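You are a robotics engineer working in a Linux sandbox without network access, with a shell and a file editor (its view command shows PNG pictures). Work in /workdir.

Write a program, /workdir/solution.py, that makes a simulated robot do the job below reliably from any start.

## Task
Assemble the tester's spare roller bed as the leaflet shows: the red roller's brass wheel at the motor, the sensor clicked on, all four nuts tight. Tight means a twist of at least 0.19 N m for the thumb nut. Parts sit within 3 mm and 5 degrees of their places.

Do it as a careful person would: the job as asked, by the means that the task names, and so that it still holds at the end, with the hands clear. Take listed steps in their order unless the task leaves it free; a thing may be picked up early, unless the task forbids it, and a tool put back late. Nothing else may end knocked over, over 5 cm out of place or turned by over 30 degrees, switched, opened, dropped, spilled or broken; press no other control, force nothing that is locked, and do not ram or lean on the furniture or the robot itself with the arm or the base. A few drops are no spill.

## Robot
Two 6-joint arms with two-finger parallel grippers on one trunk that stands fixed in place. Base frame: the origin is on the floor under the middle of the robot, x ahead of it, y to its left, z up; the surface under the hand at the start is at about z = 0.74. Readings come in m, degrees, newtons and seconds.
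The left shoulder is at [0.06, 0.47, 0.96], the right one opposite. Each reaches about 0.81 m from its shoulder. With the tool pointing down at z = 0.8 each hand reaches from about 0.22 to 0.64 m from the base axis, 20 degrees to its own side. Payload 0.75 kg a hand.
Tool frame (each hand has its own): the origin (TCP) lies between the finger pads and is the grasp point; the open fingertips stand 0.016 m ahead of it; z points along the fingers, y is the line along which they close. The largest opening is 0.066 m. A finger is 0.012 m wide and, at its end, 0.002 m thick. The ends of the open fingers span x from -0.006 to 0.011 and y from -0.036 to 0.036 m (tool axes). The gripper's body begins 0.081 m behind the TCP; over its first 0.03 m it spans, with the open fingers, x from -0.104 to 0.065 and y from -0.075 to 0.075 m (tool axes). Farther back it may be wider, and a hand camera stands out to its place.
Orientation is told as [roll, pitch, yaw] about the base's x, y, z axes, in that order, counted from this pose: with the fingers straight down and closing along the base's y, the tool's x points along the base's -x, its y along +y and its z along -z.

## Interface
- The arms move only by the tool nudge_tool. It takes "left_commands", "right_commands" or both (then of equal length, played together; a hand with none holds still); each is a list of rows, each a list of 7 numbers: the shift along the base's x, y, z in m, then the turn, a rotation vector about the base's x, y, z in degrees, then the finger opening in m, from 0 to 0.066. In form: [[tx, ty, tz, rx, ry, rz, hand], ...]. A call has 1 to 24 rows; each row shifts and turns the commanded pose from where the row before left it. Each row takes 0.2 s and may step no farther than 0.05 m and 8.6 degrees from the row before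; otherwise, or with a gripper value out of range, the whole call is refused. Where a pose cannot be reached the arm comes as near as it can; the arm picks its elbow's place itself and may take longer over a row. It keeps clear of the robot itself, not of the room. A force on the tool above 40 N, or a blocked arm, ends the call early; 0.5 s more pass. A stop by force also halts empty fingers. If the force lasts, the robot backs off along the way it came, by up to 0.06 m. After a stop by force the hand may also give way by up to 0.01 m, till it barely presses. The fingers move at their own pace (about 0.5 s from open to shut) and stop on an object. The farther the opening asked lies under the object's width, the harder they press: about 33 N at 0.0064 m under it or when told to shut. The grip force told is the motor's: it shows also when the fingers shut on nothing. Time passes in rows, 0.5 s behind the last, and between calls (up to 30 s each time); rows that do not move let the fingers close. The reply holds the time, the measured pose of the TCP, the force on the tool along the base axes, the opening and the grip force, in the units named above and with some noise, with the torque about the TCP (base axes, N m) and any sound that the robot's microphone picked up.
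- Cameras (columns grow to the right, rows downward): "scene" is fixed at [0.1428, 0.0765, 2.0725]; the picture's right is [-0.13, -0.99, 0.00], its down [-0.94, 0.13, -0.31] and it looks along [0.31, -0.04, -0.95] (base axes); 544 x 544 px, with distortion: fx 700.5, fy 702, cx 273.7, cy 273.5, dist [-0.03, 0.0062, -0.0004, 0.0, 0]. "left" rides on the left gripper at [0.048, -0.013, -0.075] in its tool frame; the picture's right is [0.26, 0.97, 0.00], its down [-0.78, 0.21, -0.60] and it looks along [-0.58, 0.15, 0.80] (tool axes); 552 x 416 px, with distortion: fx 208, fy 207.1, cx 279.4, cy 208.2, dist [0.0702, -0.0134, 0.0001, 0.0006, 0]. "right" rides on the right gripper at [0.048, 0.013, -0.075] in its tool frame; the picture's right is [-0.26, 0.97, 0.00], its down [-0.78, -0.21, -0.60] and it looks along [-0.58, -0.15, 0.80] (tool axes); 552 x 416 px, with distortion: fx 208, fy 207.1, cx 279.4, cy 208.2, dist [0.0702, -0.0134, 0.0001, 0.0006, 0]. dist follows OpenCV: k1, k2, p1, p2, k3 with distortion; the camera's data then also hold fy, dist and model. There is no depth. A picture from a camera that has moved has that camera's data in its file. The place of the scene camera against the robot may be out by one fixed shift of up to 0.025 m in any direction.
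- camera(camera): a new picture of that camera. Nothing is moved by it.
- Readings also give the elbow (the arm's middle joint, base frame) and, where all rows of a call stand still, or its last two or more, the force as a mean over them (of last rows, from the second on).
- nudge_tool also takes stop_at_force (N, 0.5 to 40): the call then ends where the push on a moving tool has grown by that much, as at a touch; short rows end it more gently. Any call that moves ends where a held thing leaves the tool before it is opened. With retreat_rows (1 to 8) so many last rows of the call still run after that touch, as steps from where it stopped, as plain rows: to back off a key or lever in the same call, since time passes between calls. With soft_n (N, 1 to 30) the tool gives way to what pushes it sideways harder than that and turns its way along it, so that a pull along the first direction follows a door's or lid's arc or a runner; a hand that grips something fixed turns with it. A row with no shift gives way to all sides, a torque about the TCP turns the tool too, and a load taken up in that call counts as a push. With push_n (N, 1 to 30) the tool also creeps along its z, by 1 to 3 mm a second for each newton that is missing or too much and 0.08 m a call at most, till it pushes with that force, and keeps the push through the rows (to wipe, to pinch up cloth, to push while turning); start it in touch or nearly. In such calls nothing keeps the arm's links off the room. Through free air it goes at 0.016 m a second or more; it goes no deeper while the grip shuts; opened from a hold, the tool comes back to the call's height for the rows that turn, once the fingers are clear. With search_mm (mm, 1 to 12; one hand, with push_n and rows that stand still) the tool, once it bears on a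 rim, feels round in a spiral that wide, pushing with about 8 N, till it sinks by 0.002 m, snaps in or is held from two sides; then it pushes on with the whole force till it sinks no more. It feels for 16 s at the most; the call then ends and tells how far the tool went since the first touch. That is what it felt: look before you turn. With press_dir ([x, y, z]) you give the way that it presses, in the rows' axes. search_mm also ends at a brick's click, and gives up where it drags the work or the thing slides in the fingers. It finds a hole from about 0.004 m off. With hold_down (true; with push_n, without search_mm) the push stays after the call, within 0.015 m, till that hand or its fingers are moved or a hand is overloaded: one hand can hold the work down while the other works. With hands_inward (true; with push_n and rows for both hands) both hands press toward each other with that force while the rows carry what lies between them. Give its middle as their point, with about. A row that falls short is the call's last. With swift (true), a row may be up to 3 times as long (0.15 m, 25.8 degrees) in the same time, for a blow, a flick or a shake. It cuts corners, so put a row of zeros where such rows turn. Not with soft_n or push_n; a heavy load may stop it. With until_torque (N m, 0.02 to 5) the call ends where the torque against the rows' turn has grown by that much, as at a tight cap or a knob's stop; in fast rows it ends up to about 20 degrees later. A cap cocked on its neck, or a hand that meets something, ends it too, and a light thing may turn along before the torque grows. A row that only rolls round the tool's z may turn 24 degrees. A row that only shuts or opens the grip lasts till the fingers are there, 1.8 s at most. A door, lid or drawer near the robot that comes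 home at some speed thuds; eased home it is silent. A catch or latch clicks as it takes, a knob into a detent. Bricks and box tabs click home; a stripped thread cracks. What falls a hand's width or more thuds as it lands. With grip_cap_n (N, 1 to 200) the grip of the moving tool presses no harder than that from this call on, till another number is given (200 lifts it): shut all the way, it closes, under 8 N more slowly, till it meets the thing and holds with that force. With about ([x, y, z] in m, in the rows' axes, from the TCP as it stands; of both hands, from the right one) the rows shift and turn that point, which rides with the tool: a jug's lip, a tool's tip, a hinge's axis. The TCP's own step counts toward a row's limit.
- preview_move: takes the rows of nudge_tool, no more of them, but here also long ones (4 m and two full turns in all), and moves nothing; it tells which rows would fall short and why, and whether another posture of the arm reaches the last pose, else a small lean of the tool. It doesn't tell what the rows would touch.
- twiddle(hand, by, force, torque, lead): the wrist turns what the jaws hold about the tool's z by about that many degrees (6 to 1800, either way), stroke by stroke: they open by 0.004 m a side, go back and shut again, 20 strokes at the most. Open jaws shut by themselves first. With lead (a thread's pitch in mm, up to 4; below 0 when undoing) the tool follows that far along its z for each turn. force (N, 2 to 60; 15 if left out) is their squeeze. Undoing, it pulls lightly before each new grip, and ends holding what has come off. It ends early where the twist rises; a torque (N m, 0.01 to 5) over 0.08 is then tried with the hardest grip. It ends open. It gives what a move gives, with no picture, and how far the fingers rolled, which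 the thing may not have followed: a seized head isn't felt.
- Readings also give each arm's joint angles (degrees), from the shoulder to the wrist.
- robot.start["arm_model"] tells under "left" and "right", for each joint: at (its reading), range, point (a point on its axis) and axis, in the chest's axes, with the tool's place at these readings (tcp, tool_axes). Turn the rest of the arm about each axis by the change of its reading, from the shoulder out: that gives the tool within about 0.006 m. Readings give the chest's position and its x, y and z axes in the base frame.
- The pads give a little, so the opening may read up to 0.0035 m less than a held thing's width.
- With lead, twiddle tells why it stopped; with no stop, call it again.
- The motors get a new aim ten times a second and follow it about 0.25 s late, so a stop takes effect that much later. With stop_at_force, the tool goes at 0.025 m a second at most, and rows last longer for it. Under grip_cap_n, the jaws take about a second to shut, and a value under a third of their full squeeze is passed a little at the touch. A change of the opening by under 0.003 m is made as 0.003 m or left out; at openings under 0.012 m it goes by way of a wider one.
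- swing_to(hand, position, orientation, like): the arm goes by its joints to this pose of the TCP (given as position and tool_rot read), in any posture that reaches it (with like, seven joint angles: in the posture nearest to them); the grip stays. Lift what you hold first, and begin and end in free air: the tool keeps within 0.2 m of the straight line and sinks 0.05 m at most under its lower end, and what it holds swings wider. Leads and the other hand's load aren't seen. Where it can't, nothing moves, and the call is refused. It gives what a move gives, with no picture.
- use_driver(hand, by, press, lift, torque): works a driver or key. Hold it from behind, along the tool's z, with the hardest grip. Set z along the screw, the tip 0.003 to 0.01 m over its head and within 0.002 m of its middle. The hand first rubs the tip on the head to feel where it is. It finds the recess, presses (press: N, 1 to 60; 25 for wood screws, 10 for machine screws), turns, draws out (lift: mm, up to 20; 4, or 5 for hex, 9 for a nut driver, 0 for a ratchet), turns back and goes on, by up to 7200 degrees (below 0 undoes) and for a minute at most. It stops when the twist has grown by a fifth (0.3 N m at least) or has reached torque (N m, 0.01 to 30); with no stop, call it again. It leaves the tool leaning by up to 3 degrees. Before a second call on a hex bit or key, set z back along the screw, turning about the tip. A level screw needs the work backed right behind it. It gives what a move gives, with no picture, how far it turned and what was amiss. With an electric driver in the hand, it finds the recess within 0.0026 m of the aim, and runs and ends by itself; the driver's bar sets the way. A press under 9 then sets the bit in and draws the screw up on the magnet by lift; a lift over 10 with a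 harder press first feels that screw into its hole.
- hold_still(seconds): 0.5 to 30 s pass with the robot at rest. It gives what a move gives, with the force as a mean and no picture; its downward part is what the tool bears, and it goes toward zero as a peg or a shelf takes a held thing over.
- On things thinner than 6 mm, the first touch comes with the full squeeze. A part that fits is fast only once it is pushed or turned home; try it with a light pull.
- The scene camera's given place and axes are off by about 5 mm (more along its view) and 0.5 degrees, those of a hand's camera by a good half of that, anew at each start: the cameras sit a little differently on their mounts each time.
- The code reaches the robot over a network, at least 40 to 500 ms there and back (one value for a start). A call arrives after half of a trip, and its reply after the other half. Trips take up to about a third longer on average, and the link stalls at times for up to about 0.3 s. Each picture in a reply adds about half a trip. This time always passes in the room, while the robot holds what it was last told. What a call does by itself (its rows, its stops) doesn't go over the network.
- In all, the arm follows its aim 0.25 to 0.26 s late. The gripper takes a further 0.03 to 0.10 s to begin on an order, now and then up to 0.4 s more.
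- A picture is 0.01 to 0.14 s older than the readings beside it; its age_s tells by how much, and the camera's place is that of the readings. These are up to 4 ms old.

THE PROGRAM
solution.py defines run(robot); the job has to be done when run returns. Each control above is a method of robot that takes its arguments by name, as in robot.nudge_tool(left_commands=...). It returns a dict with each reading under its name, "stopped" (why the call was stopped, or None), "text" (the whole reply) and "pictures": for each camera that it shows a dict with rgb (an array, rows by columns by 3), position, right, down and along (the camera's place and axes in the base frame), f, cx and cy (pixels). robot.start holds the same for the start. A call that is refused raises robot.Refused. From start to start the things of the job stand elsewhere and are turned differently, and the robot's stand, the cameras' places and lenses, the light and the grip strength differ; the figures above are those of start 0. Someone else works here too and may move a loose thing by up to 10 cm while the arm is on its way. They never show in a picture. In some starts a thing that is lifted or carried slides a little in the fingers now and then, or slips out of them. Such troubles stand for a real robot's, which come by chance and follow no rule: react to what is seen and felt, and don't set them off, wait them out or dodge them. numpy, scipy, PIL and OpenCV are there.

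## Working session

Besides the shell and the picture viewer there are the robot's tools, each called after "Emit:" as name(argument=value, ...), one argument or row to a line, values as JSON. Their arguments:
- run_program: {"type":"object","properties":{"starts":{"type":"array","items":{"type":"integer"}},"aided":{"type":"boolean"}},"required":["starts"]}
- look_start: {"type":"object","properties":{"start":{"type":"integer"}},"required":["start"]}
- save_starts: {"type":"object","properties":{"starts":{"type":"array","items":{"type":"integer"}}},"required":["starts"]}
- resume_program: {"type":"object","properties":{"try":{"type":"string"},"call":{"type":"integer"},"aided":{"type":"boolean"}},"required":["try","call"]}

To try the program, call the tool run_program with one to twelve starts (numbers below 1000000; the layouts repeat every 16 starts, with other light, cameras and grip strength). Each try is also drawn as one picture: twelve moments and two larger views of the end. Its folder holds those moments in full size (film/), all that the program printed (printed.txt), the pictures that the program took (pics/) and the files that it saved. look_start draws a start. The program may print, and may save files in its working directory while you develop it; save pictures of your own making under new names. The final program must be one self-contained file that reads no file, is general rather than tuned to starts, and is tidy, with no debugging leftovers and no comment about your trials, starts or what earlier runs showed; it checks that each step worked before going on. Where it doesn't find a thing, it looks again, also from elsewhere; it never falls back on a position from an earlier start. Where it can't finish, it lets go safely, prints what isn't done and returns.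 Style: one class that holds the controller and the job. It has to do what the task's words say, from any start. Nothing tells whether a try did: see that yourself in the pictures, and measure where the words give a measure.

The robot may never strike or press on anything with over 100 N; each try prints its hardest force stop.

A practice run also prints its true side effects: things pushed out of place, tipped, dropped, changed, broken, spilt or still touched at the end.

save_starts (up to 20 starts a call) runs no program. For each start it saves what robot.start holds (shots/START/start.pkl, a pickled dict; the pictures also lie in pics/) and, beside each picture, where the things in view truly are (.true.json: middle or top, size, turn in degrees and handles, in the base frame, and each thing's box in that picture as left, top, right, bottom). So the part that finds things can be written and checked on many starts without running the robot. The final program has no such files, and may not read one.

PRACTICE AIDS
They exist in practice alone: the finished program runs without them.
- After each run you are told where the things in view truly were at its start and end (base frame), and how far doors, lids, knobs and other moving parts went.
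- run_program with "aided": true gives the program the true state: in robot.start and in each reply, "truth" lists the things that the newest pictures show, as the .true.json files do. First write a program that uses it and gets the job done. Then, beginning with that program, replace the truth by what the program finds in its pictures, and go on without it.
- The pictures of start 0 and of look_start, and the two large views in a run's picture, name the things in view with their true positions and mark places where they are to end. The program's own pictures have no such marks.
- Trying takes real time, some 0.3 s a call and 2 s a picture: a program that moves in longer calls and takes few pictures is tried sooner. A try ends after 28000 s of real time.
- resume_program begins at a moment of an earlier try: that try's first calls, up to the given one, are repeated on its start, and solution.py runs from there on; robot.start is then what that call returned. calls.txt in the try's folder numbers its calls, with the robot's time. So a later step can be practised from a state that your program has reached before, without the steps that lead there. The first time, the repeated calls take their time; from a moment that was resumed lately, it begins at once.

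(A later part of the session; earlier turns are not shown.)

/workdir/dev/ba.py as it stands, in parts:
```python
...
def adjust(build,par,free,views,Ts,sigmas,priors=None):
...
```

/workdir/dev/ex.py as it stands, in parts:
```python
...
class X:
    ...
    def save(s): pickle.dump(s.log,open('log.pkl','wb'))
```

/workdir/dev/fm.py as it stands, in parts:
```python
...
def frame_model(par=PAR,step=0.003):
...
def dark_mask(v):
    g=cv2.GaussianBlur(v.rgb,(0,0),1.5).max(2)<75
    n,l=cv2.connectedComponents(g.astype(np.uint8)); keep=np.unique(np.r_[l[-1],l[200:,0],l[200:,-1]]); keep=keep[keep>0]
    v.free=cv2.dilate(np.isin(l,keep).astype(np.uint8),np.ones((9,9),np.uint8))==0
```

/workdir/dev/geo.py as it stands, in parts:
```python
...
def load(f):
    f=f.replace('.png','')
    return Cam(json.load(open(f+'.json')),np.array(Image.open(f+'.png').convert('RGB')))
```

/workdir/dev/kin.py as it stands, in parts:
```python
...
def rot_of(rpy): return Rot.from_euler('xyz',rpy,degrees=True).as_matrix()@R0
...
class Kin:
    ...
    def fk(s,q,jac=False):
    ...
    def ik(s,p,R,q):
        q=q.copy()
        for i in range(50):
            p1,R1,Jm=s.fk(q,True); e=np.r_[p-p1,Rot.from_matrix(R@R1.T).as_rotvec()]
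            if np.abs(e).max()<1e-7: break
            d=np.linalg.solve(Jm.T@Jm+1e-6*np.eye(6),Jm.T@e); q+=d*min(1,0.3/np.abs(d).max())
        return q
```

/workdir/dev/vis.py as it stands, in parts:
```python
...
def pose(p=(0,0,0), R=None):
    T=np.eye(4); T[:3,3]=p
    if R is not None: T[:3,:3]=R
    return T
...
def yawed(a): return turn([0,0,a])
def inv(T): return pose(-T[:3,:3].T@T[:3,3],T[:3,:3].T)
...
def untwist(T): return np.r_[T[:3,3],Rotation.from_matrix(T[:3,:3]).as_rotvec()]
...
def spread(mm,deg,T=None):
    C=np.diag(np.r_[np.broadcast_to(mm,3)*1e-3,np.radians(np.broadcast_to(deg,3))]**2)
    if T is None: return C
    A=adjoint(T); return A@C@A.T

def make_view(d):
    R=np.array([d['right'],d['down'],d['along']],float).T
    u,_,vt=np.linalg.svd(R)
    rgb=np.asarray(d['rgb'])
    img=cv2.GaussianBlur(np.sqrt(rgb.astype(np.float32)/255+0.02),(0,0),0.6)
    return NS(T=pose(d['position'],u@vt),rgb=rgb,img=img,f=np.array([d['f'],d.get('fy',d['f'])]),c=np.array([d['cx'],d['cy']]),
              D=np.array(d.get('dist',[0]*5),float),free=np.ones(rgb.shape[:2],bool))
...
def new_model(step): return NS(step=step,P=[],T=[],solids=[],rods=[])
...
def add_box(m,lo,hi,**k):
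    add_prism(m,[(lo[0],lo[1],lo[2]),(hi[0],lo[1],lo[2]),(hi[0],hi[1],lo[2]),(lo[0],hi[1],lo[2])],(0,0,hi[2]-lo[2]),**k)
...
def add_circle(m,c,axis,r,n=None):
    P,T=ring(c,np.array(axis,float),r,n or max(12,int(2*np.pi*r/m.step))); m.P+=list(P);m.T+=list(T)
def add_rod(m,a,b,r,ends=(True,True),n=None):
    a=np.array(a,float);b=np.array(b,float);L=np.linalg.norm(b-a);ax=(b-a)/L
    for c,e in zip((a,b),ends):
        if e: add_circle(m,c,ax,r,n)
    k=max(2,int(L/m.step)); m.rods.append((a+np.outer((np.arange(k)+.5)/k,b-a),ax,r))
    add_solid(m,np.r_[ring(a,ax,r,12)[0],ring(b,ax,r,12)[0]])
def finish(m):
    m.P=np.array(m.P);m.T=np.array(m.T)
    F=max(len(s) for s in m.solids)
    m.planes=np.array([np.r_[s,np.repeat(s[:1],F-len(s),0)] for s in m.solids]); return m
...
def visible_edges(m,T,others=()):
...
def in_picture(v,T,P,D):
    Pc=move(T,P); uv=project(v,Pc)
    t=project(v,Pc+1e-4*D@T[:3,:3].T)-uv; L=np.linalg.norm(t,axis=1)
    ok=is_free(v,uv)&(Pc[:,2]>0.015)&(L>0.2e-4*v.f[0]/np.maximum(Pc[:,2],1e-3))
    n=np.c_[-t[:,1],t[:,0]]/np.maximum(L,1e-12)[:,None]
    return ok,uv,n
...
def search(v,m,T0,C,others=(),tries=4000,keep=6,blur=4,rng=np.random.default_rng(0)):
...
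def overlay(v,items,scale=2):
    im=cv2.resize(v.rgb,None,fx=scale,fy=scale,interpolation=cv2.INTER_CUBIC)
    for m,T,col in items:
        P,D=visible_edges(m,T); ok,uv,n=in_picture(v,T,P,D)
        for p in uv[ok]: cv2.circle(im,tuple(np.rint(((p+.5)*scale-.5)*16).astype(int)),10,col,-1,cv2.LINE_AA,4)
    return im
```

View /workdir/pics/a.png

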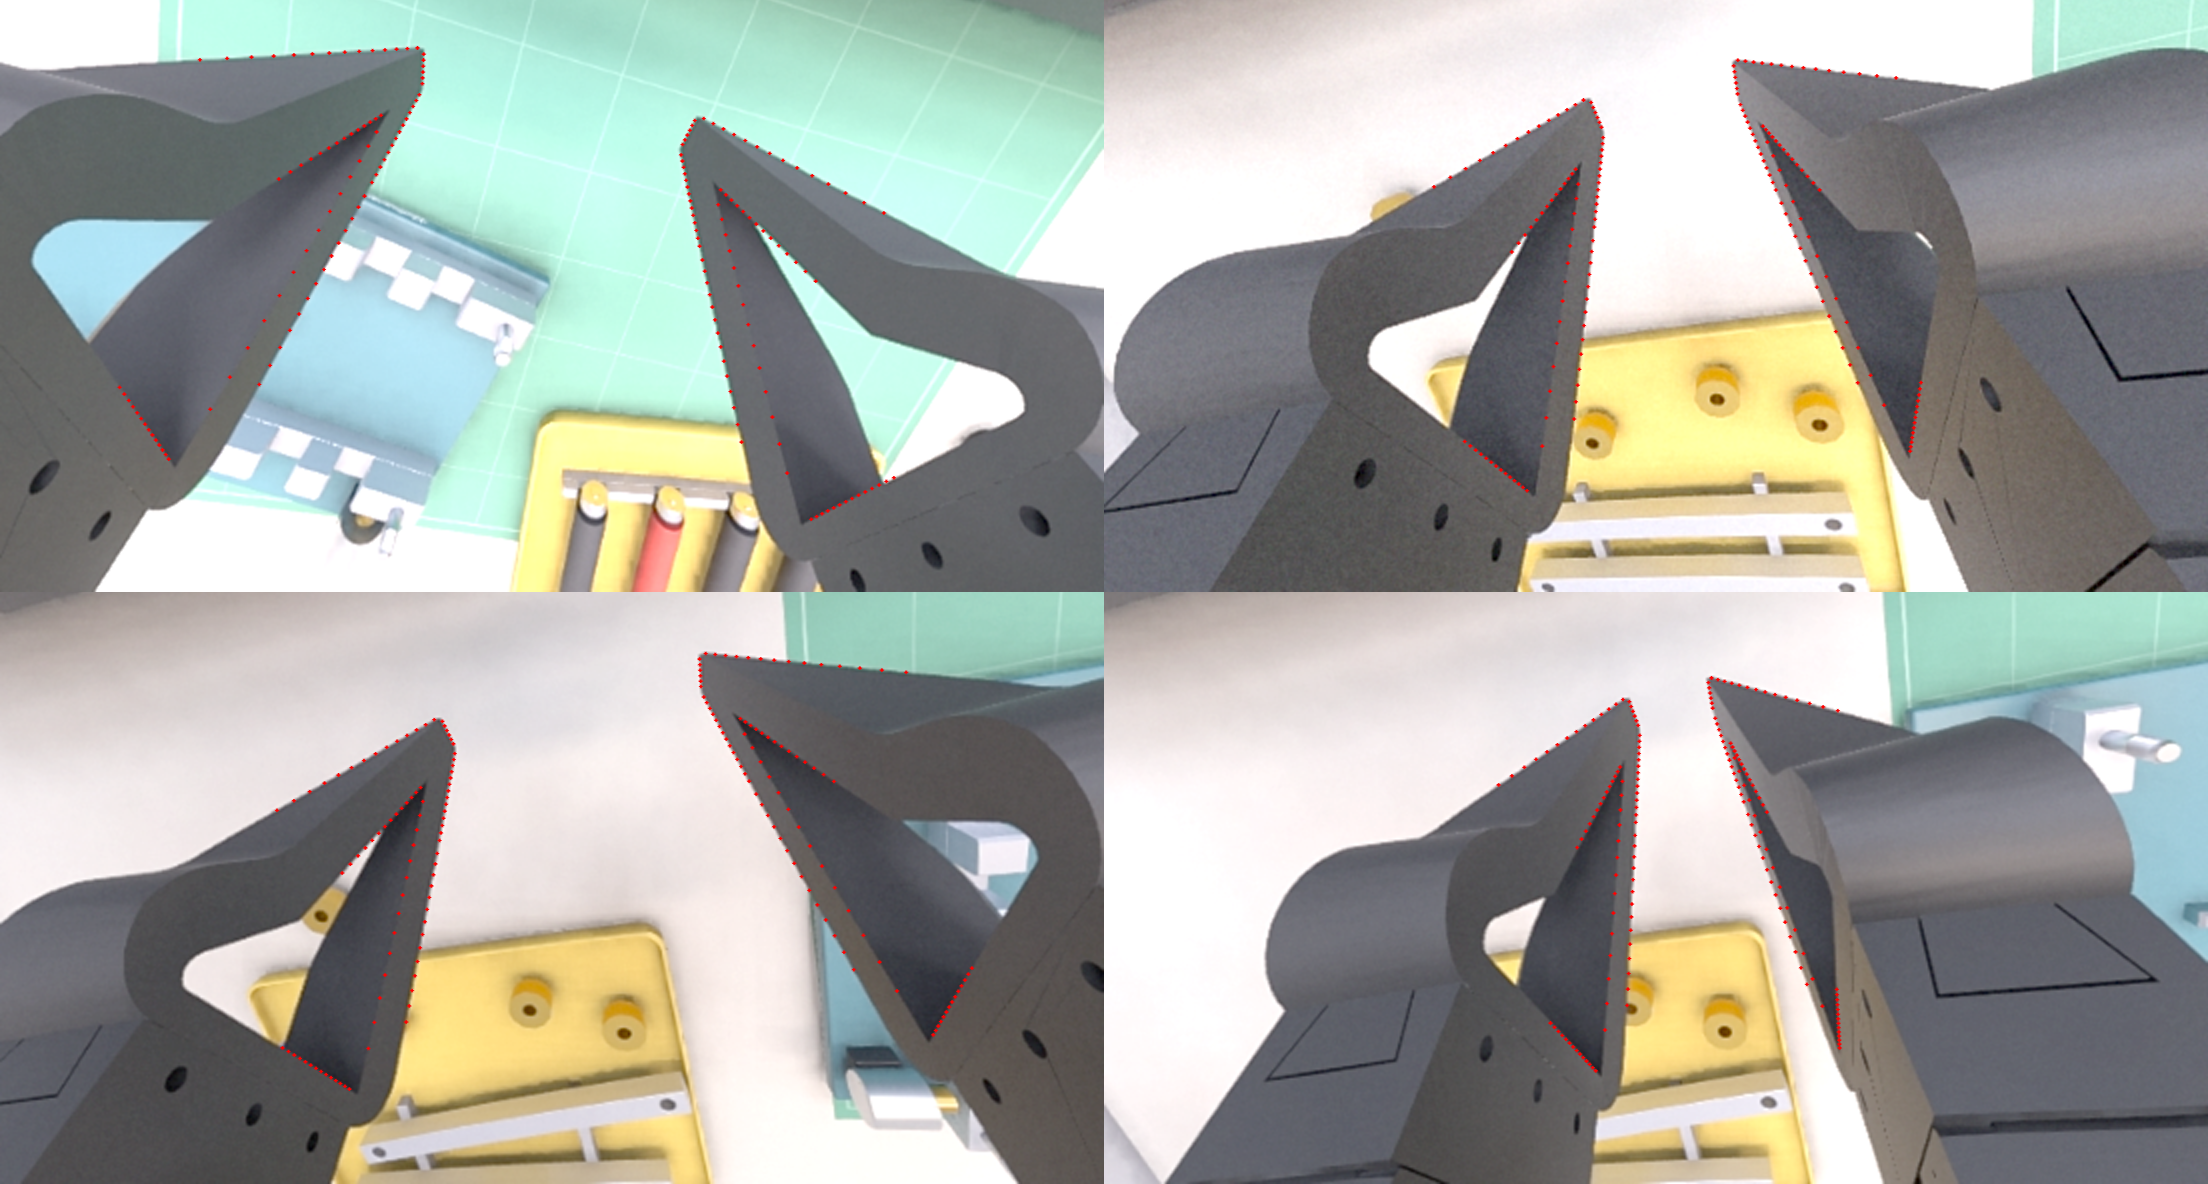

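```bash
cd /workdir; python3 - <<'E'
import cv2,numpy as np
from PIL import Image
P='runs/006_start2/pics/'
cr=[('164_right',85,110,45),('164_right',345,40,55),('164_right',295,150,45),('168_right',278,125,45),('168_right',405,112,45),('175_right',265,140,40),('184_right',252,148,40),('191_right',500,105,50),
('209_left',295,78,40),('209_left',500,75,50),('209_left',290,238,35),('211_left',218,220,35),('211_left',258,48,35),('205_left',170,78,35),('202_left',435,150,35),('218_left',330,110,50)]
ims=[]
for f,x,y,r in cr:
    a=np.array(Image.open(P+f+'.png').convert('RGB')); a=cv2.copyMakeBorder(a,60,60,60,60,0)
    ims.append(cv2.resize(a[y+60-r:y+60+r,x+60-r:x+60+r],(400,400),interpolation=cv2.INTER_CUBIC))
Image.fromarray(np.vstack([np.hstack(ims[i:i+4]) for i in range(0,16,4)])).save('pics/a.png')
E
```

```text
(no output)
```

View /workdir/pics/a.png

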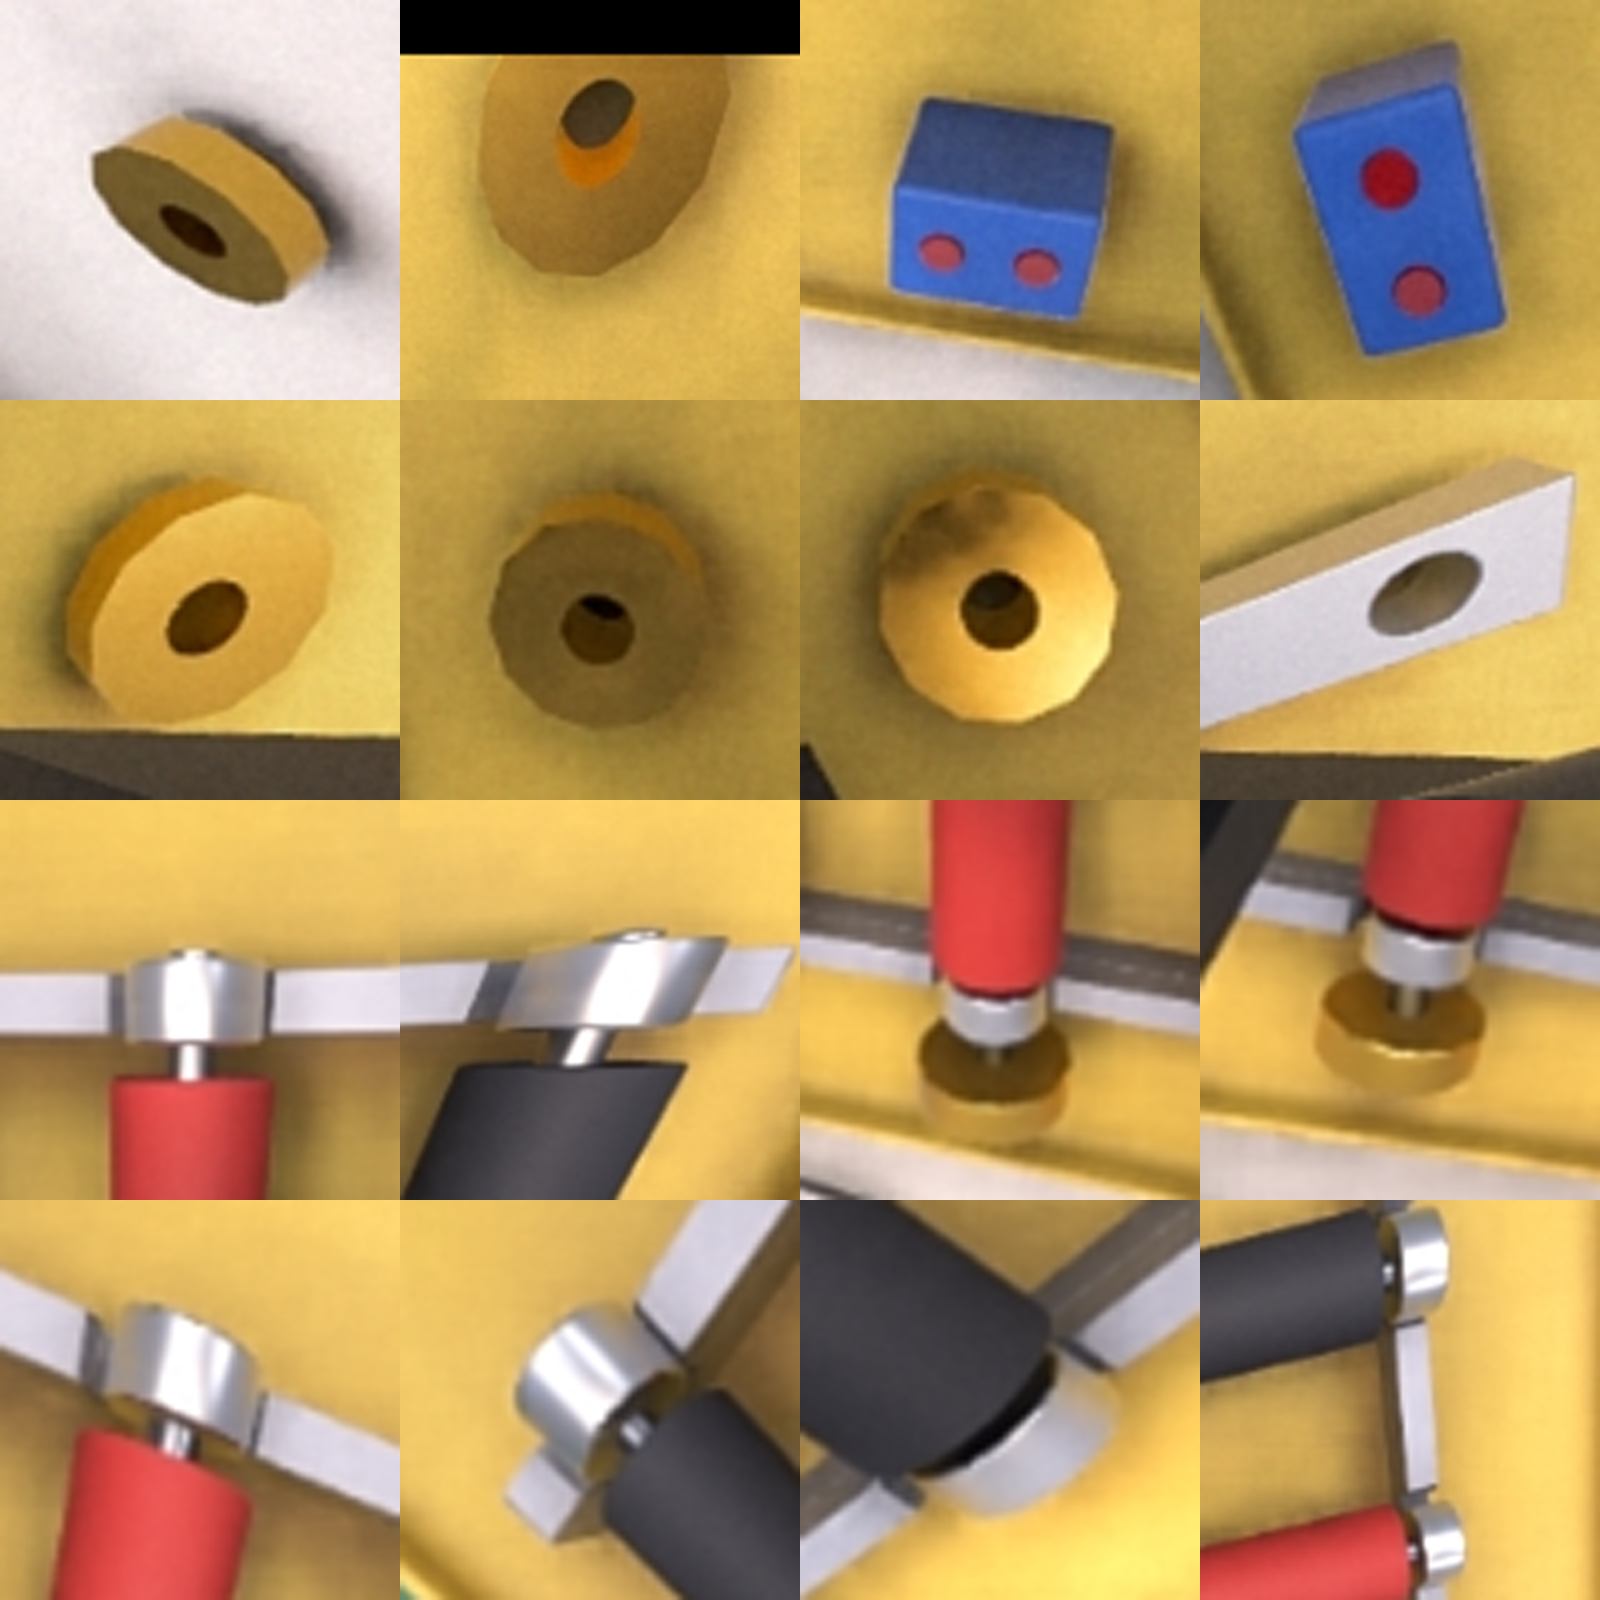

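```bash
cd /workdir; cat > dev/pm.py <<'E'
from vis import *
def mm(par): return NS(**{k:v*1e-3 for k,v in par.items()})
NUT=dict(r=12.8,h=10,rh=4.2,rb=8,H=15)
def nut_model(par=NUT):
    p=mm(par); m=new_model(0.002)
    add_rod(m,(0,0,-p.h),(0,0,0),p.r); add_circle(m,(0,0,0),(0,0,1),p.rh,24); add_rod(m,(0,0,-p.H),(0,0,-p.h),p.rb,(True,False))
    return finish(m)
SEN=dict(x=10,y=15,h=23,dy=7,dr=3,dz=0.6,tx=9.7,ty=14.7)
def sensor_model(par=SEN):
    p=mm(par); m=new_model(0.002)
    add_box(m,(-p.x,-p.y,-p.h),(p.x,p.y,0))
    for s in(-1,1): add_circle(m,(0,s*p.dy,p.dz),(0,0,1),p.dr)
    return finish(m)
BAR=dict(x=110,y=8,h=12,hx=99,r=4.8)
def bar_model(par=BAR):
    p=mm(par); m=new_model(0.004)
    add_box(m,(-p.x,-p.y,-p.h),(p.x,p.y,0))
    for s in(-1,1): add_circle(m,(s*p.hx,0,0),(0,0,1),p.r,24)
    return finish(m)
ROL=dict(r=10,l=49,b0=53,b1=63,br=8,ar=2.5,w0=72,w1=80,wr=12.5)
def roller_model(par=ROL,drive=False):
    p=mm(par); m=new_model(0.003)
    add_rod(m,(0,-p.l,0),(0,p.l,0),p.r)
    for s in(-1,1): add_rod(m,(0,s*p.b0,0),(0,s*p.b1,0),p.br)
    if drive: add_rod(m,(0,p.w0,0),(0,p.w1,0),p.wr)
    return finish(m)
def drive_model(par=ROL): return roller_model(par,True)
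E
cat > dev/t8.py <<'E'
import sys,pickle; sys.path.insert(0,'/workdir/dev')
from pm import *; from fm import dark_mask; import ba
from kin import *
from PIL import Image
np.set_printoptions(precision=2,suppress=True,linewidth=220)
CAL={(2,'left'):([-0.56,0.38,0.06,2.16,-1.44,0.14],[0.29,0.16,-1.41],[2.97,3.74,-1]),(2,'right'):([0.36,0.61,-0.67,-2.21,1.84,2.07],[-0.3,-1.06,-2.75],[1.68,-0.72,0]),
(5,'left'):([-1.16,-0.13,0.64,3.72,-2.19,3.39],[3.25,3.05,-2.95],[-3.64,3.86,0]),(5,'right'):([-0.55,-0.05,0.49,0.02,1.08,-0.94],[5.16,-1.71,-4.89],[1.67,1.73,0])}
V=[]
for st in(2,5):
    s=pickle.load(open(f'shots/{st}/start.pkl','rb')); log=pickle.load(open(f'runs/006_start{st}/log.pkl','rb')); tr=log[0][1]['truth']
    for c,r,l in log[17:]:
        v=make_view(r['pictures'][c]); dark_mask(v) if c=='right' else None
        if c=='left':
            v.free[:]=True; cv2.fillPoly(v.free.view(np.uint8),[np.array([(0,140),(218,135),(218,180),(80,380),(30,416),(0,416)]),np.array([(335,175),(552,270),(552,416),(385,416),(330,195)])],0)
        K=Kin(s,c); tool=pose(l[c+'_position'],rot_of(l[c+'_tool_rot'])); M=inv(tool)@v.T
        q=K.ik(tool[:3,3],tool[:3,:3],np.radians(np.array(l[c+'_joint angles'])[J])); dq,cam,F=CAL[st,c]
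        v.T=pose(-np.array(F)*1e-3)@pose(*K.fk(q+np.radians(dq)))@pose(np.array(cam)*1e-3)@M; V.append((c,v,tr))
def fit(name,build,par,free,dz,hand,C,dy=0):
    m=build(par); vs=[];Ts=[];pr=[]
    for c,v,tr in V:
        if c!=hand: continue
        for o in tr:
            if o['name']!=name: continue
            Tw=pose(np.array(o['centre'])+[0,0,dz],yawed(np.radians(o['yaw'])))@pose([0,dy,0]); T0=inv(v.T)@Tw
            ok,uv,n=in_picture(v,T0,*visible_edges(m,T0))
            if ok.sum()<40 or np.linalg.norm(T0[:3,3])>0.19+0.05*('bar' in name): continue
            f=search(v,m,T0,C,tries=1500,keep=3)
            if f.score>0.4: vs.append(v);Ts.append(f.T);pr.append((T0,C))
    print(name,len(vs))
    par=ba.adjust(build,par,free,vs,Ts,(1.5,1,1,0.7,0.7),pr)
    E=np.array([untwist(inv(p[0])@T) for p,T in zip(pr,Ts)])*1e3; print(E.mean(0),E.std(0))
    ims=[]; m=build(par)
    for v,T in list(zip(vs,Ts))[::max(1,len(vs)//5)][:5]:
        im=overlay(v,[(m,T,(0,255,0))],4); ok,uv,n=in_picture(v,T,*visible_edges(m,T)); c=((uv[ok].max(0)+uv[ok].min(0))*2).astype(int); r=int(np.ptp(uv[ok],axis=0).max()*2.3)
        im=cv2.copyMakeBorder(im,900,900,900,900,0); ims.append(cv2.resize(im[c[1]+900-r:c[1]+900+r,c[0]+900-r:c[0]+900+r],(380,380),interpolation=cv2.INTER_AREA))
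    while len(ims)<5: ims.append(ims[0]*0)
    return np.hstack(ims)
out=[fit('thumb nut',nut_model,NUT,['r','h','rh'],0.0075,'right',spread([3,3,1],[.3,.3,.1])),
fit('speed sensor',sensor_model,SEN,['x','h','dy','dr','dz'],0.011,'right',spread([3,3,2],[.3,.3,1])),
fit('clamp bar',bar_model,BAR,['y','h','hx','r'],0.006,'right',spread([3,3,2],[.3,.3,1])),
fit('idle roller',roller_model,ROL,['l','b0','b1','br'],0,'left',spread([3,3,2],[.3,.1,1])),
fit('drive roller',drive_model,ROL,['l','b0','b1','br','w0','w1','wr'],0,'left',spread([3,3,2],[.3,.1,1]),-0.008)]
Image.fromarray(np.vstack(out)).save('pics/a.png')
E
time python3 dev/t8.py
```

```text
thumb nut 47
1.5 0.814 r=12.58 h=9.43 rh=4.08
1 0.798 r=12.57 h=9.35 rh=4.08
1 0.798 r=12.57 h=9.33 rh=4.08
0.7 0.759 r=12.57 h=9.34 rh=4.08
0.7 0.758 r=12.58 h=9.34 rh=4.08
[-1.93  3.52 -0.13  0.05 -0.16 -0.  ] [4.15 3.77 0.36 0.47 0.45 0.  ]
speed sensor 10
1.5 0.865 x=9.81 h=23.54 dy=7.06 dr=3.26 dz=0.54
1 0.844 x=9.78 h=23.56 dy=7.07 dr=3.28 dz=0.55
1 0.846 x=9.78 h=23.55 dy=7.07 dr=3.29 dz=0.54
0.7 0.784 x=9.77 h=23.52 dy=7.07 dr=3.28 dz=0.55
0.7 0.782 x=9.77 h=23.48 dy=7.07 dr=3.28 dz=0.56
[ 3.23 -6.   -3.78  0.31 -2.59 -6.45] [ 1.62  1.48  0.53  1.13  1.25 10.25]
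clamp bar 52
1.5 0.904 y=7.99 h=11.55 hx=98.16 r=4.56
1 0.902 y=7.99 h=11.54 hx=98.10 r=4.55
1 0.902 y=7.99 h=11.54 hx=98.09 r=4.55
0.7 0.878 y=7.99 h=11.54 hx=98.07 r=4.54
0.7 0.878 y=7.99 h=11.54 hx=98.07 r=4.54
[ 0.95 -1.92 -2.36  0.48  0.07 -6.46] [3.02 5.9  0.72 1.6  1.47 3.  ]
idle roller 34
1.5 0.718 l=49.73 b0=53.55 b1=63.32 br=7.94
1 0.675 l=49.83 b0=53.62 b1=63.28 br=7.91
1 0.679 l=49.91 b0=53.68 b1=63.23 br=7.90
0.7 0.618 l=49.86 b0=53.65 b1=63.17 br=7.90
0.7 0.616 l=49.86 b0=53.64 b1=63.17 br=7.89
[ 5.97  1.88 -1.75 -0.04 -0.   -4.69] [1.25 3.72 0.9  0.85 0.   3.73]
drive roller 16
1.5 0.734 l=49.39 b0=53.22 b1=63.12 br=7.97 w0=71.86 w1=79.96 wr=11.90
1 0.71 l=49.46 b0=53.22 b1=63.11 br=7.92 w0=71.76 w1=79.72 wr=11.86
1 0.717 l=49.49 b0=53.23 b1=63.09 br=7.90 w0=71.72 w1=79.57 wr=11.84
0.7 0.666 l=49.44 b0=53.19 b1=63.10 br=7.89 w0=71.76 w1=79.54 wr=11.85
0.7 0.666 l=49.42 b0=53.17 b1=63.12 br=7.88 w0=71.79 w1=79.55 wr=11.86
[ 6.65  1.26 -1.51  0.49 -0.   -5.98] [1.41 4.02 0.57 0.59 0.   2.36]
real	0m47.972s
user	0m44.872s
sys	0m3.406s
```

View /workdir/pics/a.png

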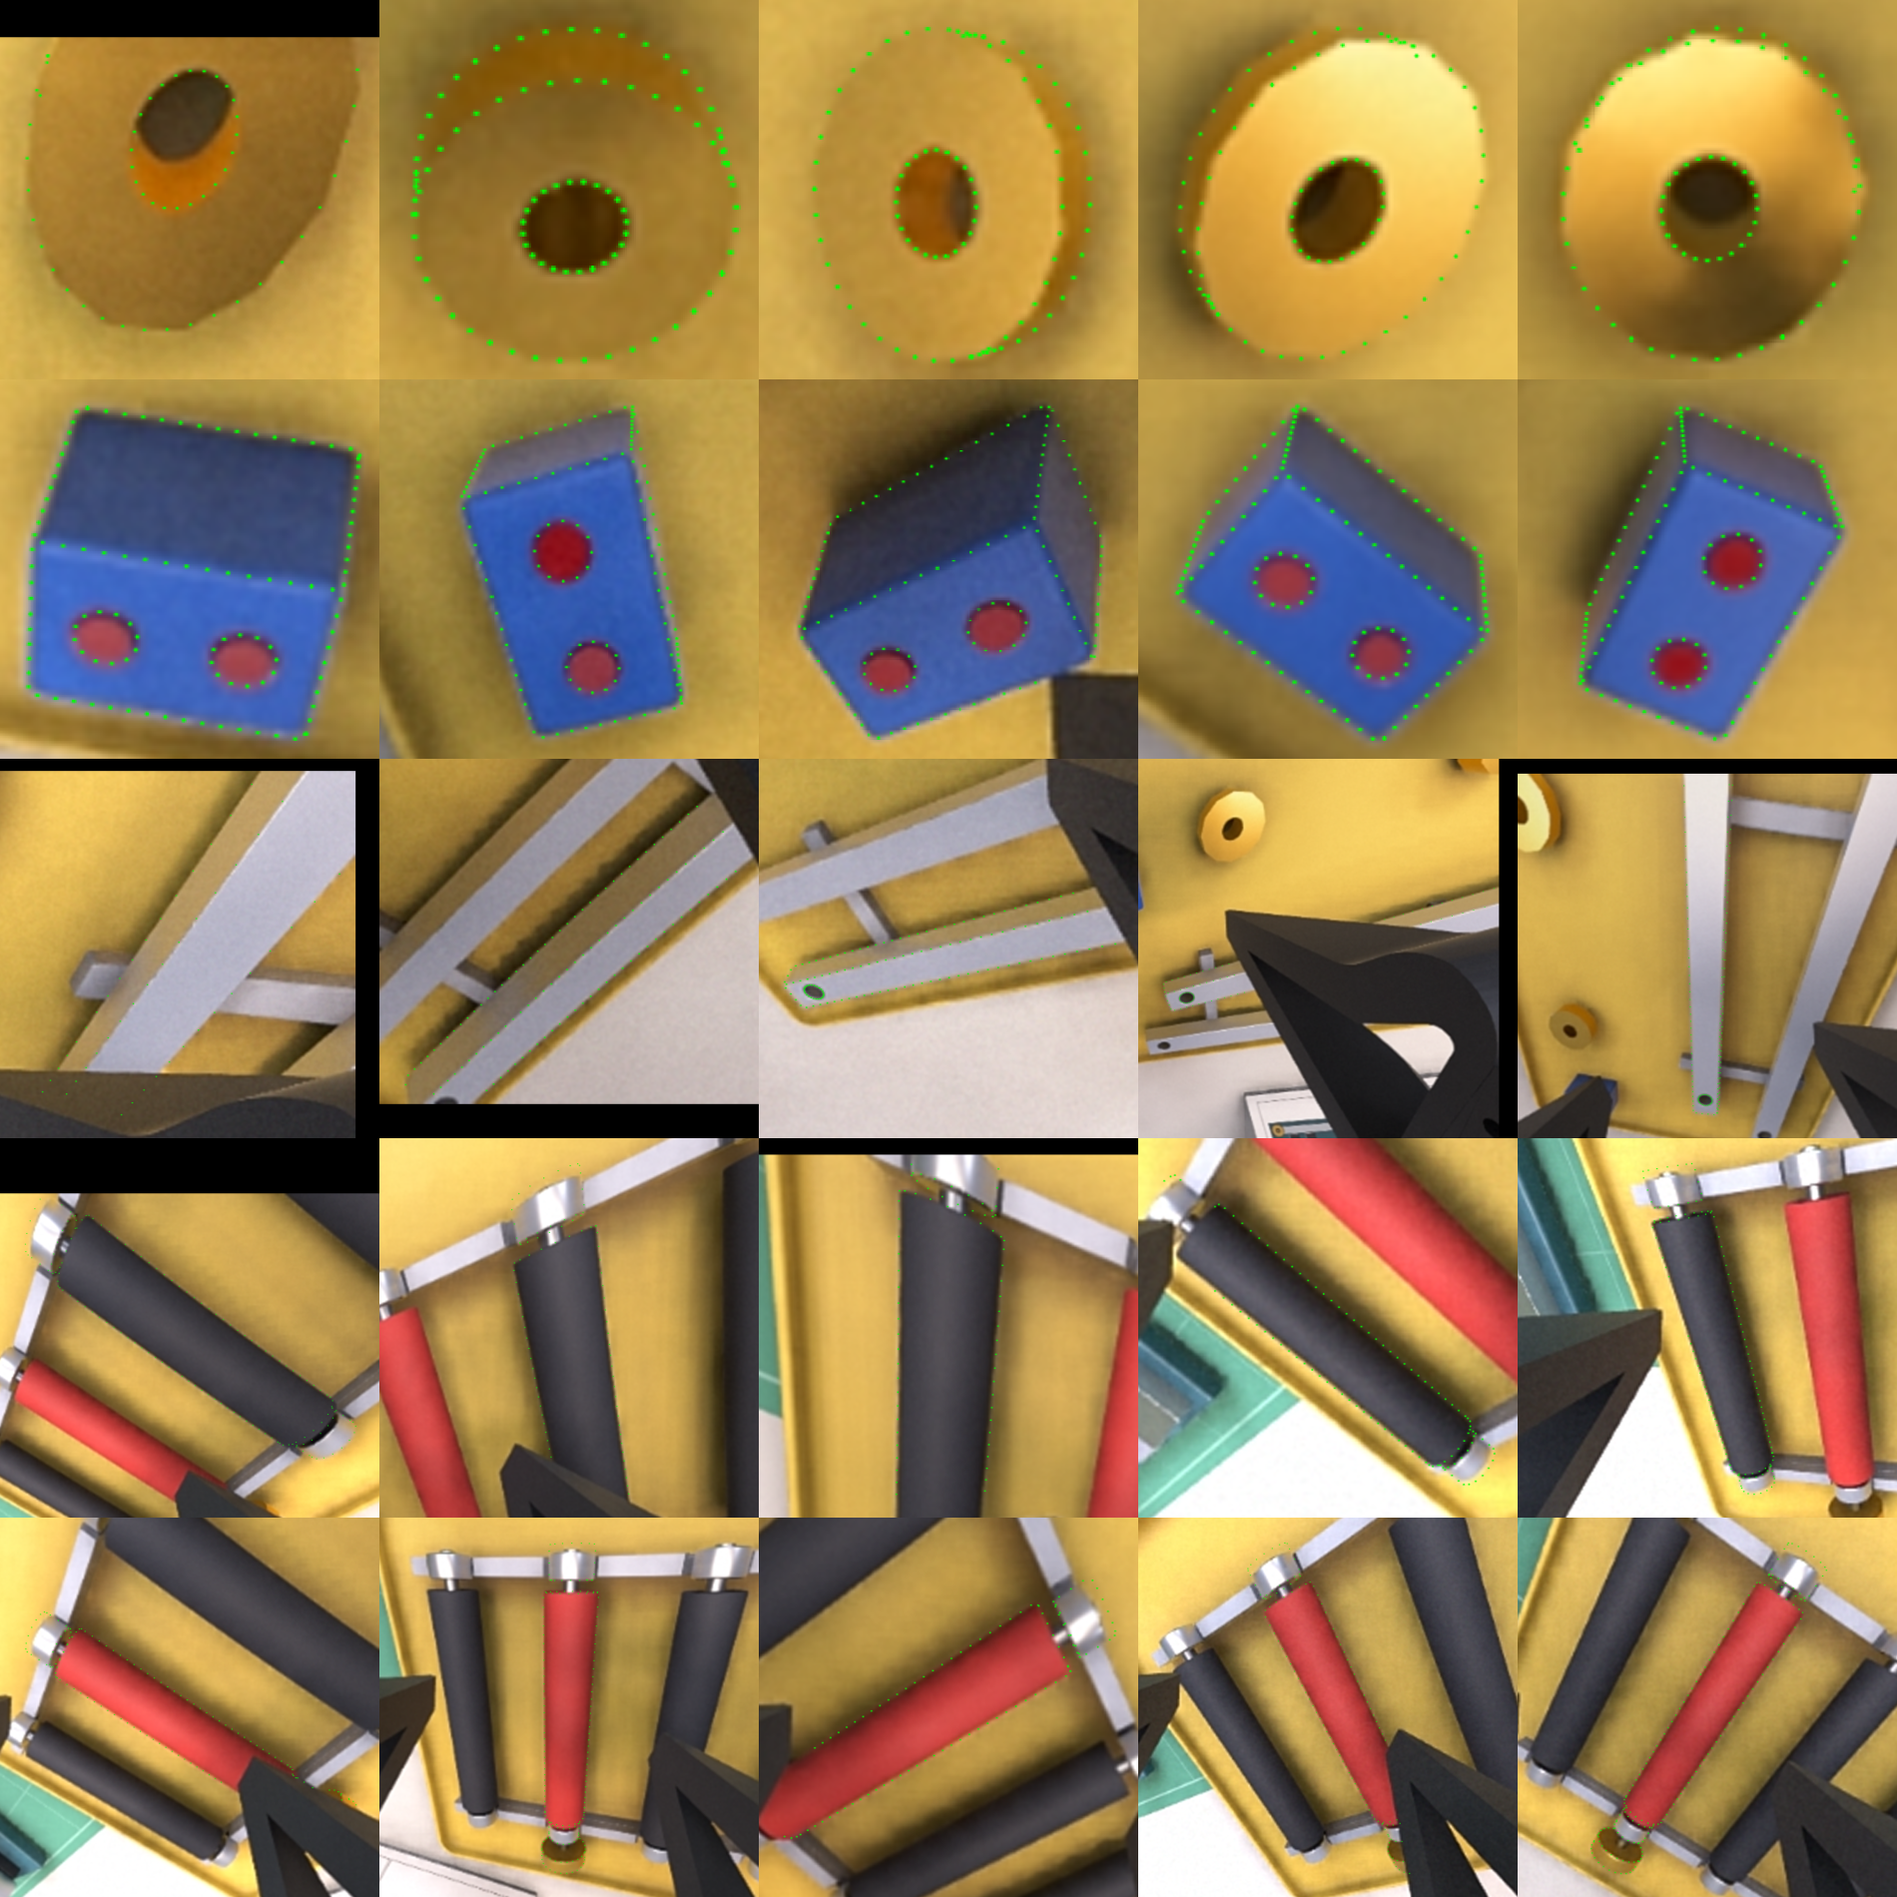

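```bash
cd /workdir; cat dev/t4.py; cat > dev/t9.py <<'E'
import sys,pickle; sys.path.insert(0,'/workdir/dev')
from fm import *; import ba
from PIL import Image
par,Ts,meta=pickle.load(open('dev/fpar.pkl','rb'))
k=98/par['sx']; par={a:b*k for a,b in par.items()}; par['th']=11
logs={}; vs=[];T2=[]
for (run,st,i),T in list(zip(meta,Ts))[::2]:
    if (run,st) not in logs: logs={(run,st):pickle.load(open(f'runs/{run}_start{st}/log.pkl','rb'))}
    c,r,l=logs[run,st][i]; v=make_view(r['pictures'][c]); dark_mask(v); T=T.copy(); T[:3,3]*=k; vs.append(v);T2.append(T)
par=ba.adjust(frame_model,par,[a for a in par if a not in('sx','th')],vs,T2,(1,0.7,0.7))
m=frame_model(par)
Image.fromarray(np.vstack([np.hstack([overlay(vs[i+j],[(m,T2[i+j],(255,0,0))],2)[:600] for j in(0,9)]) for i in(3,30,60)])).save('pics/a.png')
E
time python3 dev/t9.py
```

```text
import sys,pickle,time; sys.path.insert(0,'/workdir/dev')
from fm import *
from kin import *
from scipy.optimize import least_squares
np.set_printoptions(precision=2,suppress=True,linewidth=220)
par,Ts,meta=pickle.load(open('dev/fpar.pkl','rb'))
def torques(K,q,R):
    p,R,Jm=K.fk(q,True)
    return Jm
for st in (2,5,14):
    s=pickle.load(open(f'shots/{st}/start.pkl','rb')); log=pickle.load(open(f'runs/005_start{st}/log.pkl','rb')); F=frame_truth(log[0][1]['truth'])
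    for h in('left','right'):
        K=Kin(s,h); rows=[]; qp=None
        for (run,s_,i),T in zip(meta,Ts):
            if run!='005' or s_!=st or log[i][0]!=h: continue
            _,r,l=log[i]; v=make_view(r['pictures'][h]); tool=pose(l[h+'_position'],rot_of(l[h+'_tool_rot']))
            if qp is None: M=inv(tool)@v.T
            tool=v.T@inv(M)
            true=F@inv(T)@inv(M)
            q=np.radians(np.array(l[h+'_joint angles'])[J]); q=K.ik(tool[:3,3],tool[:3,:3],q); qt=K.ik(true[:3,3],true[:3,:3],q)
            if st==14 and qp is not None and len(rows)<22: print(h[0],'q',np.degrees(q).round(),'dq',np.sign(q-qp).astype(int),'err',np.degrees(qt-q),'pos',(true[:3,3]-tool[:3,3])*1e3)
            rows.append(np.r_[np.degrees(qt-q),(true[:3,3]-tool[:3,3])*1e3]); qp=q
        rows=np.array(rows); print(st,h,'mean',rows.mean(0),'sd',rows.std(0))
1 0.761 px=113.94 y0=-77.17 y1=113.91 ry=60.98 rw=8.00 rx=109.79 rz=27.00 n1=32.99 n2=67.00 nw=8.56 nz=10.61 ch=1.81 cw=1.18 sr=3.77 sz=47.13 sc=1.22 st=2.94 gx=3.89 gy=6.94 gz=8.00 gc=1.74 gw=0.91 mx=-86.24 mz=19.00 mr=11.80 m0=82.87 m1=110.90 br=5.30 b0=71.80 b1=80.16
0.7 0.71 px=113.94 y0=-77.17 y1=113.90 ry=60.97 rw=8.01 rx=109.79 rz=27.02 n1=32.99 n2=67.00 nw=8.55 nz=10.62 ch=1.84 cw=1.21 sr=3.78 sz=47.14 sc=1.23 st=2.92 gx=3.91 gy=6.96 gz=8.02 gc=1.88 gw=0.94 mx=-86.24 mz=19.00 mr=11.81 m0=82.87 m1=110.88 br=5.31 b0=71.80 b1=80.17
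0.7 0.711 px=113.93 y0=-77.18 y1=113.90 ry=60.97 rw=8.01 rx=109.79 rz=27.01 n1=32.99 n2=67.01 nw=8.55 nz=10.61 ch=1.85 cw=1.21 sr=3.78 sz=47.13 sc=1.23 st=2.92 gx=3.92 gy=6.97 gz=8.01 gc=1.94 gw=0.95 mx=-86.24 mz=18.99 mr=11.81 m0=82.87 m1=110.87 br=5.31 b0=71.80 b1=80.18
real	0m13.917s
user	0m21.201s
sys	0m1.455s
```

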